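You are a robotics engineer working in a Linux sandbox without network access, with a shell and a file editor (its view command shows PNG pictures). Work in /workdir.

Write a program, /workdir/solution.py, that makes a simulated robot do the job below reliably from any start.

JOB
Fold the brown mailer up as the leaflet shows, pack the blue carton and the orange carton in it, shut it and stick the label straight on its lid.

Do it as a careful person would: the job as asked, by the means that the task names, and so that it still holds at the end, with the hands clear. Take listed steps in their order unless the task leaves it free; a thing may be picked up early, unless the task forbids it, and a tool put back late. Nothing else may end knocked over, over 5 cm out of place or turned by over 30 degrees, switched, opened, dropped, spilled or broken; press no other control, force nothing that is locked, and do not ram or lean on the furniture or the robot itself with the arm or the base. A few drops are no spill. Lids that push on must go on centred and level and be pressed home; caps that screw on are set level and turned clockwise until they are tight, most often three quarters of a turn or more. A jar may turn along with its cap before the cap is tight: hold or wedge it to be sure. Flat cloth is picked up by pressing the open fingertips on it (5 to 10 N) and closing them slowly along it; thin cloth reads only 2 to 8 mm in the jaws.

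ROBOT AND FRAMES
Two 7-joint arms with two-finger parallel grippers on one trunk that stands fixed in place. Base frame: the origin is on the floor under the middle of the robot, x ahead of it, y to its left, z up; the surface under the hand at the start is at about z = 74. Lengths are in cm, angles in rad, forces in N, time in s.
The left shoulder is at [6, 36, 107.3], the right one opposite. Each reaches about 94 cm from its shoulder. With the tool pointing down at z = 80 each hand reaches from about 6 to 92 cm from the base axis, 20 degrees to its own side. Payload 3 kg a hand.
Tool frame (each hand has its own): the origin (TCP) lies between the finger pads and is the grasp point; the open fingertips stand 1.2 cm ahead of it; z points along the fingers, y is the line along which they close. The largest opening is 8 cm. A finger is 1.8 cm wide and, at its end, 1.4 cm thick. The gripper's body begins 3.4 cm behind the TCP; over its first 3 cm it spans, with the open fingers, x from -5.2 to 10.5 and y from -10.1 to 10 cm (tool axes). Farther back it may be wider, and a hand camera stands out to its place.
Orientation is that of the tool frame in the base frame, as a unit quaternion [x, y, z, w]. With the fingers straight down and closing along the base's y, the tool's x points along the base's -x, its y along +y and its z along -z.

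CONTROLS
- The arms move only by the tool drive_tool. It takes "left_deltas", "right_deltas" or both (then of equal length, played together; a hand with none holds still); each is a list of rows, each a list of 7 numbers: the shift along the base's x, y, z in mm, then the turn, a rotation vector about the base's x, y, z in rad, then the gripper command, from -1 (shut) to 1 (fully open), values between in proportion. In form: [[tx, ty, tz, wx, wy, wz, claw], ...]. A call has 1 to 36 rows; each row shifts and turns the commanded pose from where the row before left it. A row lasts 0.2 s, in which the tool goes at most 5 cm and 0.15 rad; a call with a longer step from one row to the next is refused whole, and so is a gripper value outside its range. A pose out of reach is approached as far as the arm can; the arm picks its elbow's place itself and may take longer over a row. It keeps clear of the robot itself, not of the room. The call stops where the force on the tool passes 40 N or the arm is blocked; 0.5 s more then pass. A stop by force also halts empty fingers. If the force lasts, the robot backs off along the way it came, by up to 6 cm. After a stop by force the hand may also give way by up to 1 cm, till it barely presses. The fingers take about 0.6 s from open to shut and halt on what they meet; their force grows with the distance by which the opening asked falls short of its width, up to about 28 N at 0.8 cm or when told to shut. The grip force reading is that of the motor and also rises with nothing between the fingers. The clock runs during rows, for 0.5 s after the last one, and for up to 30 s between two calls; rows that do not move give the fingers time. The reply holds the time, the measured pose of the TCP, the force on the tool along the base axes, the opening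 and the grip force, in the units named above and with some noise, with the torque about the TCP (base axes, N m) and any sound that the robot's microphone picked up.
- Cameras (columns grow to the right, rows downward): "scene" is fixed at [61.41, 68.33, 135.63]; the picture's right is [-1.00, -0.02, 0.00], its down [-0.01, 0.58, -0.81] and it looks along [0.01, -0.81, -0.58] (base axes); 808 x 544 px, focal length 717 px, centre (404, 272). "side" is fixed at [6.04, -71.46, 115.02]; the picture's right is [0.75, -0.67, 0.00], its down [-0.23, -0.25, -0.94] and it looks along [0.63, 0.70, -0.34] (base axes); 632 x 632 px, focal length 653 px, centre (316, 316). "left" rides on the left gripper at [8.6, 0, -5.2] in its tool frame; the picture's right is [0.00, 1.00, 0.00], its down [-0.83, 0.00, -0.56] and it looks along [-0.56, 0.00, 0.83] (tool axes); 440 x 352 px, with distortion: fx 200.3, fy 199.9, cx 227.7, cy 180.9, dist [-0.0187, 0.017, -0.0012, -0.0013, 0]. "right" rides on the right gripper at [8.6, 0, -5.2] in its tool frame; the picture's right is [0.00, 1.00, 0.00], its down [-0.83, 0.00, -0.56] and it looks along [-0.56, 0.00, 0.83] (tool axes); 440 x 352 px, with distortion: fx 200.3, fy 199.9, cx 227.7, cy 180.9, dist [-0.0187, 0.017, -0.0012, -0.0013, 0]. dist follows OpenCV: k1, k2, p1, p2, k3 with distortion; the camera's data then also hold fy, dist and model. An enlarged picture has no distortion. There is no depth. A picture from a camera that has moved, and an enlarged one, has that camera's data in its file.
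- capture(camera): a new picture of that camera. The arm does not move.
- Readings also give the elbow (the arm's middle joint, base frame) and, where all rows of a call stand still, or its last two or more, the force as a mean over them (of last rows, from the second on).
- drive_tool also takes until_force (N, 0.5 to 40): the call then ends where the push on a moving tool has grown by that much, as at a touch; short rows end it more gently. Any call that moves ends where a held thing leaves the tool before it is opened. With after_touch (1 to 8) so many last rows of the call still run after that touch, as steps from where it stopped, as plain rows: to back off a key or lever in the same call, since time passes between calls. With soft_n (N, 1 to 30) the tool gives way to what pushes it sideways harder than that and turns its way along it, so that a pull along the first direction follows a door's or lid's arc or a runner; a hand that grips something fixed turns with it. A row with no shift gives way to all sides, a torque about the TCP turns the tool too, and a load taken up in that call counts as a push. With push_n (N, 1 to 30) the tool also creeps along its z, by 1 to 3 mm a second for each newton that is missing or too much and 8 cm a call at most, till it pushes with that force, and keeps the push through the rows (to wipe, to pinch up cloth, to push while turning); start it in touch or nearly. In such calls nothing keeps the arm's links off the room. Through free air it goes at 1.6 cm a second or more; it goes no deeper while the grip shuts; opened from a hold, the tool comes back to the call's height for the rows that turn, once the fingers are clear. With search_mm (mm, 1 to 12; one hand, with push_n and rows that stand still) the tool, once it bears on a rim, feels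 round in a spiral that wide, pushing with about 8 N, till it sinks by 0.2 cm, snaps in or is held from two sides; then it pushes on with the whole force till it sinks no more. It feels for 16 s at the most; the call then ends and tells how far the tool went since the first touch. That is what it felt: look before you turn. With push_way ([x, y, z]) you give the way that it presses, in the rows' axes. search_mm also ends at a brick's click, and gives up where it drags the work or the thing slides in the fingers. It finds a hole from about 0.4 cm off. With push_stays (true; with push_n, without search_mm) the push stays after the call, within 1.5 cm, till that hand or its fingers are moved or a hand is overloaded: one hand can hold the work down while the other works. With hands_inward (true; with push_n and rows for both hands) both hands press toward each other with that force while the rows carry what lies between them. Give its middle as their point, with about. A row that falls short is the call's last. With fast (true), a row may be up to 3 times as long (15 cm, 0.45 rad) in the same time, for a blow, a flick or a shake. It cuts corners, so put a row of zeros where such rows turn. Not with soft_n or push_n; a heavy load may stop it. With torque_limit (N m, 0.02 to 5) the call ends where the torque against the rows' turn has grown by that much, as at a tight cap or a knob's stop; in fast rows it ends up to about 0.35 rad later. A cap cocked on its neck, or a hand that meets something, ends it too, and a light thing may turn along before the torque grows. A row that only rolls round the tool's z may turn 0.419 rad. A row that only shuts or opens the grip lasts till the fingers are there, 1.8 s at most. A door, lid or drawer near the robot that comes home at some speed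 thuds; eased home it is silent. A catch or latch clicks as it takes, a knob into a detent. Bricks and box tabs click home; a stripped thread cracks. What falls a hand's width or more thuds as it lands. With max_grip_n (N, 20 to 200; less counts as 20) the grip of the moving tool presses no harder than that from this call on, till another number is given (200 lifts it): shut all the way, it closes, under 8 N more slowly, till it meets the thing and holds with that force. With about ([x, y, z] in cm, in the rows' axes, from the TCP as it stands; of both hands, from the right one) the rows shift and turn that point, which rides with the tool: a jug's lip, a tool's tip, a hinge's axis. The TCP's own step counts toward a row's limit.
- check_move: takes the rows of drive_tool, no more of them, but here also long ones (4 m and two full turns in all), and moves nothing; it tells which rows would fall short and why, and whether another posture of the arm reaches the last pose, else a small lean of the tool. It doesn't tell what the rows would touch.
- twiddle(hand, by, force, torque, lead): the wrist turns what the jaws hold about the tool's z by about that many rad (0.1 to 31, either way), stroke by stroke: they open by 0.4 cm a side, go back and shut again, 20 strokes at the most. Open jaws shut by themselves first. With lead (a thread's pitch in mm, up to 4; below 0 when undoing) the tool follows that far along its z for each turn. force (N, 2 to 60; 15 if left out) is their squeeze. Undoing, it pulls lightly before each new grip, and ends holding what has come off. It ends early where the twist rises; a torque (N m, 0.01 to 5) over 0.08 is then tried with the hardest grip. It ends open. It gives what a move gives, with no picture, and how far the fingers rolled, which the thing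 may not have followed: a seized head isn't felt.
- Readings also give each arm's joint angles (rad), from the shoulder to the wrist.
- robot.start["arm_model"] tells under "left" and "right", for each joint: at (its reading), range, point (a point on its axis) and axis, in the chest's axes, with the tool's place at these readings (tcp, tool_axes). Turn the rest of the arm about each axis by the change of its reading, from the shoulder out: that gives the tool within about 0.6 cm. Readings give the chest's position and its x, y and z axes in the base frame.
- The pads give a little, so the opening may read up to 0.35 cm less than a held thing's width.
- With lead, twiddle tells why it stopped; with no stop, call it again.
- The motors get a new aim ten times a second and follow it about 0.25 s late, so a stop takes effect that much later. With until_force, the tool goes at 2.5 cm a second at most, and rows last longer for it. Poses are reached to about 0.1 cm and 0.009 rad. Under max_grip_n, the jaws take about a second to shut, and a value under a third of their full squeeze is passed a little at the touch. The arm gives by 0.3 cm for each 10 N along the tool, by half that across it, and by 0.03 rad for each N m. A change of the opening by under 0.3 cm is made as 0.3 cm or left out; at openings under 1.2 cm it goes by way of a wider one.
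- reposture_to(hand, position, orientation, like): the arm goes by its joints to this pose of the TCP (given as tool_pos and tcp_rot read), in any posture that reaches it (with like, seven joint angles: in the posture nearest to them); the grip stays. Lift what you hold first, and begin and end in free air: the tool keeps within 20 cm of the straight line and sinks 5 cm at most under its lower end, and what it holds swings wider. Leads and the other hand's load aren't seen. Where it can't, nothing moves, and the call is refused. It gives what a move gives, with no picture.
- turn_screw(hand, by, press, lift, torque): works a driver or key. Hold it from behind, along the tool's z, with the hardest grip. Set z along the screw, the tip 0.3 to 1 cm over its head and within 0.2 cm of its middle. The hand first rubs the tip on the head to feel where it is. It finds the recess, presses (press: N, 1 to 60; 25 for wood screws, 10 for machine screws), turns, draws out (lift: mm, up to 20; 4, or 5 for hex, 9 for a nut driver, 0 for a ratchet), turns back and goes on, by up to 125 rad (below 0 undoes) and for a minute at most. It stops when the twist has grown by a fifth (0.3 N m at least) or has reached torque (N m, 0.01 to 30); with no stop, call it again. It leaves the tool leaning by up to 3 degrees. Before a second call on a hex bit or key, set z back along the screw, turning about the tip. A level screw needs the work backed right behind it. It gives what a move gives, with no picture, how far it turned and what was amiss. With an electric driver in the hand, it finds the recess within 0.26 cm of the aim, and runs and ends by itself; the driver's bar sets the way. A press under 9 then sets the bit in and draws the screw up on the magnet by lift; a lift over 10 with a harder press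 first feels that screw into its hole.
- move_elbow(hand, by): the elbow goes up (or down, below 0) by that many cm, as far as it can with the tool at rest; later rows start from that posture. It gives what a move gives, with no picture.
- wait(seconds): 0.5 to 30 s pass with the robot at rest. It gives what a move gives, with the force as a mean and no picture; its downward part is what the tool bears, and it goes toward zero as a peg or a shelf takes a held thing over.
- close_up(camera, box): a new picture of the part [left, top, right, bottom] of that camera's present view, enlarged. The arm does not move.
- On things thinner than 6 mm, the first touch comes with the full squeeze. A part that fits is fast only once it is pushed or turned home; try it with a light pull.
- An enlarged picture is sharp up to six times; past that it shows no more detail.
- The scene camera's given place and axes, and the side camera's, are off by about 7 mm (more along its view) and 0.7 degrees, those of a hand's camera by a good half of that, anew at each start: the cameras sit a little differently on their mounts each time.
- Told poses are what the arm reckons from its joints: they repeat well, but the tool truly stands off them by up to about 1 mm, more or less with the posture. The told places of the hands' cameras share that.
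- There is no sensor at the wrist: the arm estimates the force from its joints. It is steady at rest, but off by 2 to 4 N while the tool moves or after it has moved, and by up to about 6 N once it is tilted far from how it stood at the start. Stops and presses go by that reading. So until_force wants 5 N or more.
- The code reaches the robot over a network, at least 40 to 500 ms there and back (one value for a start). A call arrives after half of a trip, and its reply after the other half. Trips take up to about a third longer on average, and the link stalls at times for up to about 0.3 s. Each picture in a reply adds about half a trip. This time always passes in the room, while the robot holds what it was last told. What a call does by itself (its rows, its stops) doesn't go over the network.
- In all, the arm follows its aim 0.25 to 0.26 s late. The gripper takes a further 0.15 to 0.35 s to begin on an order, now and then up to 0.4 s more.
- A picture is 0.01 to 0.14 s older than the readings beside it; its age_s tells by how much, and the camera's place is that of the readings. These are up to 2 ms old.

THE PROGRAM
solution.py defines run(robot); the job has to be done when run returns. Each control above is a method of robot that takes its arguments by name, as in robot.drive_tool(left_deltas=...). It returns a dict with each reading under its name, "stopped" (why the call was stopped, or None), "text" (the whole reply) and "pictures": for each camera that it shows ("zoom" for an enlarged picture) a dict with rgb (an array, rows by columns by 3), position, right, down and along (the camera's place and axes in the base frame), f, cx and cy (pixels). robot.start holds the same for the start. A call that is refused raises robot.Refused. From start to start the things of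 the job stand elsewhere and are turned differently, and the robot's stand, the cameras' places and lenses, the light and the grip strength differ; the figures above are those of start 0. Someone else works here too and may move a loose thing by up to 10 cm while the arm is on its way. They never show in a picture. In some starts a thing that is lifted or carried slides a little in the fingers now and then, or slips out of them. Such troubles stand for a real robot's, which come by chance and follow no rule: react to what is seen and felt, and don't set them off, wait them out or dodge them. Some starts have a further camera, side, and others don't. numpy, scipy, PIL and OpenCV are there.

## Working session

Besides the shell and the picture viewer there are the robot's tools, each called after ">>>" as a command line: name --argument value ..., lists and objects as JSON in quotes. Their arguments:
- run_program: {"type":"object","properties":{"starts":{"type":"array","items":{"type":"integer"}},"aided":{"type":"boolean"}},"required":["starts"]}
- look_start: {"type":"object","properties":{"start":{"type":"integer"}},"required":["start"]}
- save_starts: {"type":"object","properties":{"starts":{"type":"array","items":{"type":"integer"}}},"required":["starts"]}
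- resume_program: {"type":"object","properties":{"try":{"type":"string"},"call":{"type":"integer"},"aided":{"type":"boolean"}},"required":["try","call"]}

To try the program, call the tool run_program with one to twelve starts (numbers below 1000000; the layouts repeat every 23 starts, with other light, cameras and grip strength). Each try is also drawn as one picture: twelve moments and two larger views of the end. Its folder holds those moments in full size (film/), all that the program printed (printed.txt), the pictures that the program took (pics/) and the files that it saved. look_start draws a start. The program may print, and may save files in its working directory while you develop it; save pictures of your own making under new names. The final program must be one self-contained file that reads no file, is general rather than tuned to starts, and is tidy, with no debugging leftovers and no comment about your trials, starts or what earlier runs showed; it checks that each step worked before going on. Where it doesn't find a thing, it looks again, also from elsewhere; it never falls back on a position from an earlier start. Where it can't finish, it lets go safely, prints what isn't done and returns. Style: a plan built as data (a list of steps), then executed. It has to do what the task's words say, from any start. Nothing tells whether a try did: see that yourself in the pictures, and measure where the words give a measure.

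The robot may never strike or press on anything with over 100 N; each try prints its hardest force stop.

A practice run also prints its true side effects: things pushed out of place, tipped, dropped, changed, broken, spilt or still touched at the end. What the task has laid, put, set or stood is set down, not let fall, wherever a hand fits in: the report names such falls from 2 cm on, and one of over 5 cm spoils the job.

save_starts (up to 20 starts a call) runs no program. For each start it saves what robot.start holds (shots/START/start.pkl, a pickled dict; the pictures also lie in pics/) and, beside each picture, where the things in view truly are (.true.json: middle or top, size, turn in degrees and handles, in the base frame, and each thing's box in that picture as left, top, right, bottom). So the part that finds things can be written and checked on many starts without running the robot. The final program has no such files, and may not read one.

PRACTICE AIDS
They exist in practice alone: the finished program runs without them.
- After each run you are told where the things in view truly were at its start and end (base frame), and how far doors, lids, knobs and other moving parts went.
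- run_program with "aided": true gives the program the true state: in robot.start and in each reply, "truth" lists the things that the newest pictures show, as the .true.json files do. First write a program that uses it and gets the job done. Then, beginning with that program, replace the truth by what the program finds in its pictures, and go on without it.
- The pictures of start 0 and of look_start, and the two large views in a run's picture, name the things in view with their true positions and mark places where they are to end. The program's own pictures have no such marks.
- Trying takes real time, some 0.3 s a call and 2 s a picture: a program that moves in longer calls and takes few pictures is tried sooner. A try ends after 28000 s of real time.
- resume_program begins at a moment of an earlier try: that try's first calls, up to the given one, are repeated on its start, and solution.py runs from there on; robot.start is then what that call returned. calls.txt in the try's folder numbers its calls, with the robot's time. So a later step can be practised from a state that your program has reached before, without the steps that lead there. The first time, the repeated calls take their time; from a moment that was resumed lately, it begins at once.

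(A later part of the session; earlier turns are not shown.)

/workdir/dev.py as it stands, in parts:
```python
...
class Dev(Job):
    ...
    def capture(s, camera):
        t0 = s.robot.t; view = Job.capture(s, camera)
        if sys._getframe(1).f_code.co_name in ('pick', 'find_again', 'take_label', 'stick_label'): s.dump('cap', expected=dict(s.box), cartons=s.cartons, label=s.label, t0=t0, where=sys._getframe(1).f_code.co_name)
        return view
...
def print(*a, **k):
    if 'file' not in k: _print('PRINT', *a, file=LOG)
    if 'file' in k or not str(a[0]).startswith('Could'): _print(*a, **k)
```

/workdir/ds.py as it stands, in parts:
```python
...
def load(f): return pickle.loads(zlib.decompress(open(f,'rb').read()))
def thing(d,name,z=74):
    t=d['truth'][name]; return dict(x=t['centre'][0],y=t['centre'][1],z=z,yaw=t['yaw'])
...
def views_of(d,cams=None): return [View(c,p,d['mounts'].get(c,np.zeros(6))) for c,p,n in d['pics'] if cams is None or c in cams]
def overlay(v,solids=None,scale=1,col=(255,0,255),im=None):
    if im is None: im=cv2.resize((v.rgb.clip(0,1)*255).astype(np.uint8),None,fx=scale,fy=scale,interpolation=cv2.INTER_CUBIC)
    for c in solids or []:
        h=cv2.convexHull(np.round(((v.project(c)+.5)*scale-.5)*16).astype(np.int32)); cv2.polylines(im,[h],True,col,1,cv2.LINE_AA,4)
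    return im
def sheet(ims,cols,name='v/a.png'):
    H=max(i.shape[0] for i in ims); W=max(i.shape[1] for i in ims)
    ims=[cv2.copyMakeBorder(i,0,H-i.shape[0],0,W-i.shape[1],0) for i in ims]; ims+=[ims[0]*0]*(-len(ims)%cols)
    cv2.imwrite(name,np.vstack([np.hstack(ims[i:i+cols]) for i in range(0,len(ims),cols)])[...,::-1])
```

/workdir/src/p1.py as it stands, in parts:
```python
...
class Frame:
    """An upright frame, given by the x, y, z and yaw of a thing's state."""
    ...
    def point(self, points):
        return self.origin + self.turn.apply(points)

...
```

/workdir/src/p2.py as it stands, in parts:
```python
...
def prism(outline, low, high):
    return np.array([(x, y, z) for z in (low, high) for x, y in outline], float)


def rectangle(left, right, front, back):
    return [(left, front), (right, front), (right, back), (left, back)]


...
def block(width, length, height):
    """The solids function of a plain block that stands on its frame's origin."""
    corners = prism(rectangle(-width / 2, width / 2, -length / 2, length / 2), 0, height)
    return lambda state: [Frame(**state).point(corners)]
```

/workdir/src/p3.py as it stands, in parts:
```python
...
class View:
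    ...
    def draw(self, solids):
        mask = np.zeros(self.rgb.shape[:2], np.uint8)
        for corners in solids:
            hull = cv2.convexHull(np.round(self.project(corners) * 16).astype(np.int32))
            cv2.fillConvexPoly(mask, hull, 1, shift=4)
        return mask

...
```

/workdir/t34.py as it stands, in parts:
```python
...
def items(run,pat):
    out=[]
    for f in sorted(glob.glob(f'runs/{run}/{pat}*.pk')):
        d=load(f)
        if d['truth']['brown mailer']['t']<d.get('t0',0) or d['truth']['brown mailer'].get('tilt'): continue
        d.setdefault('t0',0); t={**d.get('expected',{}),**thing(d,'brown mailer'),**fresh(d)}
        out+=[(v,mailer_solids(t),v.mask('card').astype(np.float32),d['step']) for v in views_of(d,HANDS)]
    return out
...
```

```bash
cd /workdir && cat src/p3.py
```

```text
# ---------------------------------------------------------------- pictures

COLOURS = {  # ranges of hue, saturation and brightness in a white-balanced picture
    "card": ((20, 55), (0.2, 0.66), (0.08, 1.5)),
    "table": ((135, 190), (0.3, 1.0), (0.08, 1.5)),
    "orange": ((5, 28), (0.58, 1.0), (0.15, 1.5)),
    "blue": ((205, 240), (0.35, 1.0), (0.3, 1.5)),
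    "white": ((0, 360), (0.0, 0.16), (0.55, 1.5)),
    "dark": ((0, 360), (0.0, 0.45), (0.0, 0.45)),
}
NEAR = 6.0
EDGE_FRINGE = 0.4  # pixels by which a blurred border seems to lie inside the true one


def sample(image, pixels):
    """The image's values at these pixels, interpolated."""
    flat = np.ascontiguousarray(pixels, np.float32).reshape(-1, pixels.shape[-2], 2)
    values = cv2.remap(image, flat, None, cv2.INTER_LINEAR, borderMode=cv2.BORDER_REPLICATE)
    return values.reshape(pixels.shape[:-1] + image.shape[2:])


def blobs(mask, least):
    """The mask's connected patches of at least so many pixels, the largest first."""
    count, labels, stats, _ = cv2.connectedComponentsWithStats(mask.astype(np.uint8))
    order = sorted(range(1, count), key=lambda i: -stats[i, cv2.CC_STAT_AREA])
    return [labels == i for i in order if stats[i, cv2.CC_STAT_AREA] >= least]


def hull_of(mask):
    filled = np.zeros(mask.shape, np.uint8)
    return cv2.fillConvexPoly(filled, cv2.convexHull(cv2.findNonZero(mask.astype(np.uint8))), 1) > 0


class View:
    """A picture, freed of distortion and colour cast, and the camera that took it."""

    def __init__(self, camera, picture, mount=np.zeros(6)):
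        self.camera, self.mount = camera, mount
        self.focal = vec(picture["f"], picture.get("fy", picture["f"]))
        self.centre = vec(picture["cx"], picture["cy"]) - 0.5
        self.position = vec(*picture["position"])
        self.axes = np.array([picture["right"], picture["down"], picture["along"]], float)
        rgb = picture["rgb"].astype(np.float32) / 255
        if "dist" in picture:
            lens = np.vstack([np.c_[np.diag(self.focal), self.centre], Z])
            maps = cv2.initUndistortRectifyMap(lens, vec(*picture["dist"]), None, lens,
                                               rgb.shape[1::-1], cv2.CV_32FC1)
            rgb = cv2.remap(rgb, *maps, cv2.INTER_LINEAR, borderMode=cv2.BORDER_REPLICATE)
        _, saturation, value = cv2.split(cv2.cvtColor(rgb, cv2.COLOR_RGB2HSV))
        greys = rgb[(saturation < 0.2) & (value > 0.25) & (value < 0.95)]
        if len(greys) > 500:
            rgb = rgb / np.median(greys / greys.mean(1, keepdims=True), 0)
        self.rgb = cv2.GaussianBlur(rgb, (0, 0), 0.6)
        self.hsv = cv2.cvtColor(self.rgb, cv2.COLOR_RGB2HSV)
        self.size = vec(*rgb.shape[1::-1])

    def mask(self, colour):
        low, high = np.array(COLOURS[colour]).T
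        return ((self.hsv >= low) & (self.hsv <= high)).all(2)

    def placement(self, error=0):
        """The camera's position and axes, its mount being off by a shift and a turn."""
        mount = self.mount + error
        turn = cv2.Rodrigues(np.radians(mount[3:]))[0]
        return self.position + mount[:3] @ self.axes, turn.T @ self.axes

    def project(self, points, error=0):
        position, axes = self.placement(error)
        local = (points - position) @ axes.T
        return self.centre + self.focal * local[..., :2] / np.maximum(local[..., 2:], NEAR)

    def on_plane(self, pixels, height):
        """Where the rays through these pixels meet a level plane."""
        position, axes = self.placement()
        flat = (pixels - self.centre) / self.focal
        rays = np.concatenate([flat, np.ones(flat.shape[:-1] + (1,))], -1) @ axes
        return position + rays * (height - position[2]) / np.minimum(rays[..., 2:], -1e-3)

    def holds(self, pixels, border=3):
        return ((pixels >= border) & (pixels <= self.size - 1 - border)).all(-1)

    def draw(self, solids):
        mask = np.zeros(self.rgb.shape[:2], np.uint8)
        for corners in solids:
            hull = cv2.convexHull(np.round(self.project(corners) * 16).astype(np.int32))
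            cv2.fillConvexPoly(mask, hull, 1, shift=4)
        return mask

    def render(self, panels):
        """For each pixel, which of these thin solids is the nearest there, counting from 1."""
        position, axes = self.placement()
        numbers, nearest = np.zeros(self.rgb.shape[:2], np.uint8), np.full(self.rgb.shape[:2], 999, np.float32)
        for number, corners in enumerate(panels, 1):
            mask, local = self.draw([corners]), (corners - position) @ axes.T
            left, top, width, height = cv2.boundingRect(mask)
            pixels = np.argwhere(mask[top:top + height, left:left + width]) + [top, left]
            normal = local[len(local) // 2] - local[0]
            facing = (pixels[:, ::-1] - self.centre) / self.focal @ normal[:2] + normal[2]
            depth = np.clip(local.mean(0) @ normal / facing, local[:, 2].min(), local[:, 2].max())
            seen = depth < nearest[tuple(pixels.T)]
            numbers[tuple(pixels[seen].T)], nearest[tuple(pixels[seen].T)] = number, depth[seen]
        return numbers

    def outline(self, solids, error=0):
        """Samples along the solids' common silhouette: corner pairs, shares and normals."""
        drawn = self.draw(solids).astype(np.float32)
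        rows, first = [], 0
        for corners in solids:
            pixels = self.project(corners, error)
            ring = cv2.convexHull(pixels.astype(np.float32), returnPoints=False).ravel()
            for a, b in zip(ring, np.roll(ring, -1)):
                along = pixels[b] - pixels[a]
                length = np.linalg.norm(along)
                if 5 < length < 2000:
                    normal = vec(along[1], -along[0]) / length
                    rows += [(first + a, first + b, share, *normal)
                             for share in steps(2 / length, 1 - 2 / length, 3 / length)]
            first += len(corners)
        rows = np.array(rows).reshape(-1, 5)
        edges = Edges(rows[:, 0].astype(int), rows[:, 1].astype(int), rows[:, 2:3], rows[:, 3:])
        at = edges.pixels(self.project(np.vstack(solids), error))
        outside = at[:, None] + edges.normal[:, None] * vec(2.5, 4.5)[:, None]
        keep = self.holds(at, 5) & (sample(drawn, outside).max(1) < 0.3) if len(at) else []
        return Edges(*(part[keep] for part in edges))


class Edges(namedtuple("Edges", "first second share normal")):
    def pixels(self, corner_pixels):
        return corner_pixels[self.first] * (1 - self.share) + corner_pixels[self.second] * self.share


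def edge_offsets(view, inside, at, normal, reach):
    """How far along each normal the region really ends, or nan where it does not."""
    along = np.arange(-reach, reach + 0.1, 0.5)
    profile = sample(inside, at[:, None] + normal[:, None] * along[:, None])
    ends = (profile[:, :-1] >= 0.5) & (profile[:, 1:] < 0.5)
    distance = np.where(ends, np.abs(along[:-1] + 0.25), np.inf)
    rough = along[distance.argmin(1)] + 0.25
    span = np.arange(-2.75, 2.8, 0.5)
    colours = sample(view.rgb, at[:, None] + normal[:, None] * (rough[:, None] + span)[..., None])
    tint = colours - colours.mean(2, keepdims=True)
    near, far = tint[:, :2].mean(1), tint[:, -2:].mean(1)
    contrast = np.maximum(((near - far) ** 2).sum(1), 1e-6)
    share = ((tint - far[:, None]) * (near - far)[:, None]).sum(2) / contrast[:, None]
    return np.where(ends.any(1), rough + (share.clip(0, 1).mean(1) - 0.5) * 6 + EDGE_FRINGE, np.nan)


def fit_outline(views, regions, solids_of, state, spread, reaches=(8, 5, 3, 2, 2)):
    """Adjust the state until the model's silhouette lies on the regions' borders.

    spread names the free values and how far each may be off; a name (camera, i) is
    one of the six errors of that camera's mount. Returns the new state and the
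    share of the silhouette that was found where the model has it.
    """
    names, prior = list(spread), np.array([state.get(name, 0.0) for name in spread])
    sigma, values, matched = np.array(list(spread.values()), float), prior.copy(), 0.0
    regions = [region.astype(np.float32) for region in regions]

    def error(trial, view):
        return np.array([trial.get((view.camera, i), 0.0) for i in range(6)])

    for reach in reaches:
        trials = [{**state, **dict(zip(names, values + nudge))}
                  for nudge in [0, *np.diag(sigma) * 0.01]]
        solids = [solids_of(trial) for trial in trials]
        slopes, misses = [], []
        for view, region in zip(views, regions):
            edges = view.outline(solids[0], error(trials[0], view))
            if len(edges.first):
                at = np.array([edges.pixels(view.project(np.vstack(corners), error(trial, view)))
                               for trial, corners in zip(trials, solids)])
                slopes.append(((at[1:] - at[0]) * edges.normal).sum(2).T / 0.01)
                misses.append(edge_offsets(view, region, at[0], edges.normal, reach))
        if not misses:
            break
        slopes, misses = np.vstack(slopes), np.concatenate(misses)
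        found = np.isfinite(misses)
        slopes, misses, change = slopes[found], misses[found], np.zeros(len(names))
        for _ in range(4):
            weights = 0.5 / (1 + ((misses - slopes @ change) / (reach / 4)) ** 2) ** 2
            change = np.linalg.solve(slopes.T * weights @ slopes + np.eye(len(names)),
                                     slopes.T * weights @ misses + (prior - values) / sigma)
        values = values + change * sigma
        matched = (np.abs(misses - slopes @ change) < 1.2).sum() / len(found)
    return {**state, **dict(zip(names, values))}, matched
```

```bash
cd /workdir && cat > t45.py <<'EOF'
from ds import *
ims=[]
for f in sorted(glob.glob('runs/076_*/cap_*.pk')):
    d=load(f)
    if d['where']=='take_label':
        v=views_of(d)[-1]; t=d['truth'].get('label'); print(f[5:],{k:round(float(x),1) for k,x in d['label'].items()},t['centre'],t['yaw'],t.get('tilt'))
        im=overlay(v); cv2.putText(im,f[14:25],(5,15),0,.5,(255,0,0)); ims.append(im)
sheet(ims[:12],4)
EOF
python3 t45.py
```

```text
076_start166/cap_373.pk {'x': 60.0, 'y': 14.5, 'z': 81.5, 'yaw': -102.0} [59.9, 14.6, 81.5] -105.0 0
076_start166/cap_380.pk {'x': 59.7, 'y': 14.7, 'z': 81.5, 'yaw': -105.0} [58.3, 16.8, 91.8] -102.0 78
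076_start169/cap_302.pk {'x': 72.5, 'y': 34.0, 'z': 81.5, 'yaw': -108.0} [72.6, 34.2, 81.5] -109.0 0
076_start169/cap_316.pk {'x': 72.7, 'y': 34.5, 'z': 81.5, 'yaw': -108.7} [68.1, 38.3, 91.0] -136.0 83
076_start178/cap_342.pk {'x': 76.5, 'y': 32.0, 'z': 81.5, 'yaw': -84.0} [76.4, 32.0, 81.5] -88.0 0
076_start178/cap_349.pk {'x': 76.4, 'y': 32.2, 'z': 81.5, 'yaw': -87.3} [74.1, 33.5, 92.1] -84.0 78
076_start179/cap_338.pk {'x': 88.0, 'y': 42.0, 'z': 81.5, 'yaw': -120.0} [87.8, 42.0, 81.5] -114.0 0
076_start181/cap_393.pk {'x': 60.5, 'y': 31.5, 'z': 81.5, 'yaw': -108.0} [60.0, 31.5, 81.5] -106.0 0
076_start181/cap_400.pk {'x': 60.0, 'y': 31.7, 'z': 81.5, 'yaw': -106.9} [58.9, 33.9, 91.8] -108.0 77
```

View /workdir/v/a.png

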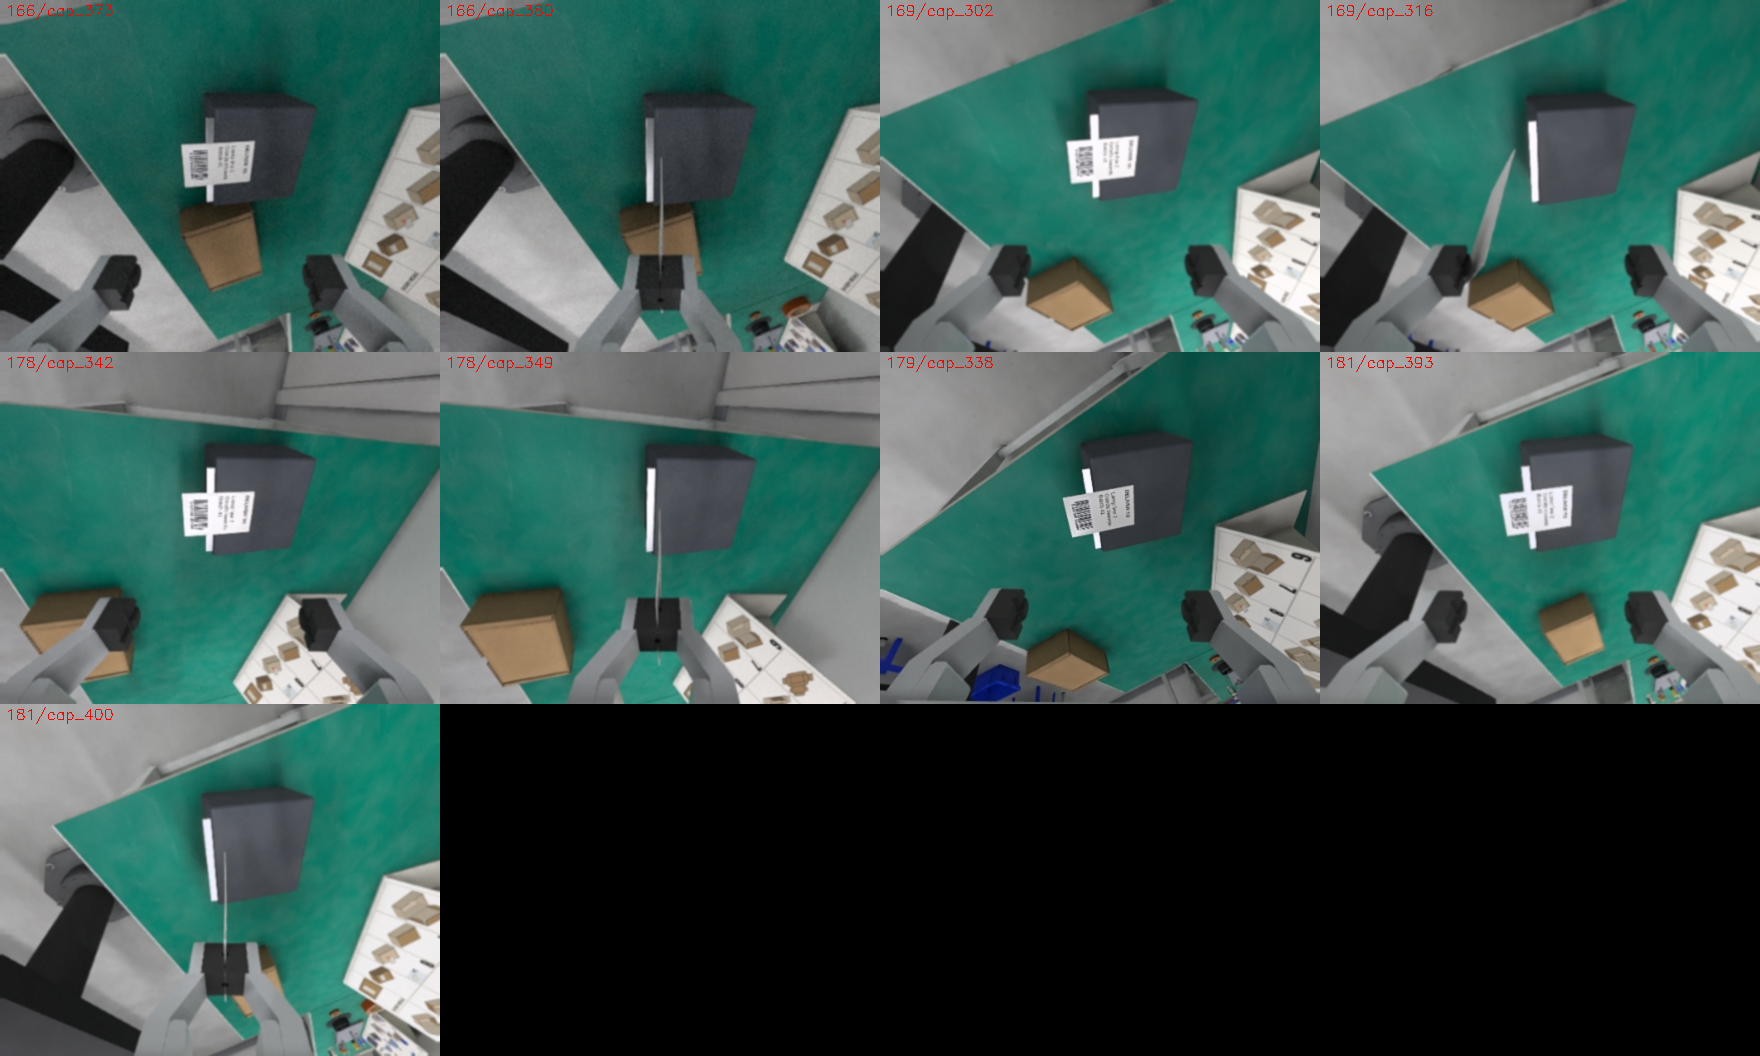

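```bash
cd /workdir && for a in "166 372 400" "178 341 369"; do set -- $a; python3 lg.py 076_start$1 $2 $3 | cut -c1-170 | sed 's/<stick_label:1575//'; done; python3 - <<'EOF'
from ds import *
for f in sorted(glob.glob('runs/076_*/cap_*.pk')):
    d=load(f)
    if d['where']=='take_label' and d['truth']['label'].get('tilt')==0:
        v=views_of(d)[-1]; L=thing(d,'label',81.5)
        a=v.draw(block(4,6.5,0)(L))>0; b=(v.draw([Frame(**L).point(prism(rectangle(-5,5,5,9.5),0,0))])>0)
        print(f[9:],np.percentile(v.hsv[a][:,2],[10,50,90]),np.percentile(v.hsv[a][:,1],[50,90]),'feeder',np.percentile(v.hsv[b][:,2],[50,99]))
EOF
```

```text
##### 076_start166
376 take_label:1567 L[0,3,1]w1.6 Lb=(59.9,14.6,7.9,-105)
377 take_label:1568 L[0,1,1] Lb=(58.8,14.8,8.7,-105,t51)
378 take_label:1569 L[1,2,1] Lb=(55.8,15.6,14.7,-105,t60)
379 take_label:1570 L[0,2,0] Lb=(58.3,16.8,17.8,-102,t78)
381 stick_label:1578 L[0,1,1] R[1,7,-1] Lb=(58.5,-8.0,14.6,-91,t55)
382 confirm:1229<stick_label:1580 Lb=(58.5,-8.1,14.6,-91,t55)
384 stick_label:1581 L[1,2,3] Lb=(58.4,-8.1,9.6,-91,t55)
385 stick_label:1582 L[2,2,3] l=91 tf=89 M=(57.1,-5.0,0.1,-91) B=(57.4,-1.0,1.4,88) O=(57.2,-7.5,1.4,-90) Lb=(57.5,-8.1,6.4,-91,t2)
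386 stick_label:1584 R[0,7,-1] Lb=(57.5,-8.1,6.4,-91,t1)
387 stick_label:1585 R[-3,5,7] Lb=(57.6,-8.1,6.4,-91,t2)
388 stick_label:1587 L[0,2,2]w1.4 l=92 tf=88 M=(57.0,-5.0,0.1,-91) B=(57.3,-1.0,1.4,88)
389 stick_label:1588 L[2,1,1]w1.4 R[-2,5,6] Lb=(57.0,-8.1,5.4,-91,t2)
390 stick_label:1589 L[0,1,0] R[-3,4,7] B=(57.4,-1.0,1.4,88)
391 stick_label:1592 R[0,6,5] Lb=(57.0,-8.1,5.4,-91,t3)
393 stick_label:1592 R[-1,5,3] M=(57.0,-4.9,0.1,-91) B=(57.3,-0.9,1.4,89) O=(57.2,-7.4,1.4,-90) Lb=(57.0,-8.0,5.4,-91,t3)
397 go_home:1211 L[0,2,-1] R[1,3,-2] Li=97
LOOK 792s err [0.04 0.06 0.17] Lt=83(+7) Li=97(-7)
END 792.1
PRINT END
##### 076_start178
345 take_label:1567 L[-2,0,0]w1.6 Lb=(76.5,32.0,7.9,-88)
346 take_label:1568 L[1,1,0] Lb=(75.7,32.0,8.4,-87,t35)
347 take_label:1569 L[0,0,-2] Lb=(72.2,31.7,15.0,-87,t60)
348 take_label:1570 L[0,0,0] Lb=(74.1,33.5,18.1,-84,t78)
350 stick_label:1578 L[-1,1,-1] R[0,0,-1] Lb=(58.1,2.7,14.9,-90,t54)
351 confirm:1229<stick_label:1580 Lb=(58.1,2.8,14.8,-90,t55)
353 stick_label:1581 L[0,0,1] Lb=(58.1,2.8,9.8,-90,t55)
354 stick_label:1582 L[1,0,0] M=(56.9,6.0,0.1,-91) B=(57.1,10.5,1.4,-91) O=(57.1,3.6,1.4,89) Lb=(57.1,2.7,6.6,-90,t1)
355 stick_label:1584 R[1,-1,-1] B=(57.1,10.6,1.4,-91) O=(57.0,3.6,1.4,89)
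356 stick_label:1585 R[1,0,7] B=(57.0,10.6,1.4,-91) Lb=(57.1,2.7,6.6,-90)
357 stick_label:1587 L[-1,0,-1]w1.4 fw=89 l=91 tf=89 M=(56.8,6.0,0.1,-91) Lb=(57.2,2.7,6.5,-91,t2)
358 stick_label:1588 L[1,1,1]w1.4 tf=88 Lb=(56.5,2.7,5.5,-91,t2)
359 stick_label:1589 L[0,2,0] l=92 Lb=(56.6,2.8,5.4,-90,t3)
362 stick_label:1592 R[1,-1,1] M=(56.8,6.1,0.1,-91) B=(57.0,10.7,1.4,-91) O=(57.0,3.7,1.4,89)
364 stick_label:1592 R[-1,0,6] M=(56.8,6.1,0.2,-91)
365 stick_label:1592 R[0,-1,7] M=(56.8,6.1,0.1,-91)
LOOK 814s err [0.1  0.08 0.49] Lt=79(+11) Li=100(-10) Lw=89(-20)
END 813.6
PRINT END
start166/cap_373.pk [0.53 0.71 0.77] [0.01 0.03] feeder [0.22 0.27]
start169/cap_302.pk [0.7  0.94 1.  ] [0.02 0.03] feeder [0.33 0.36]
start178/cap_342.pk [0.66 0.93 0.99] [0.02 0.03] feeder [0.33 0.35]
start179/cap_338.pk [0.47 0.7  0.76] [0.01 0.04] feeder [0.24 0.27]
start181/cap_393.pk [0.66 0.91 0.98] [0.03 0.04] feeder [0.34 0.38]
```

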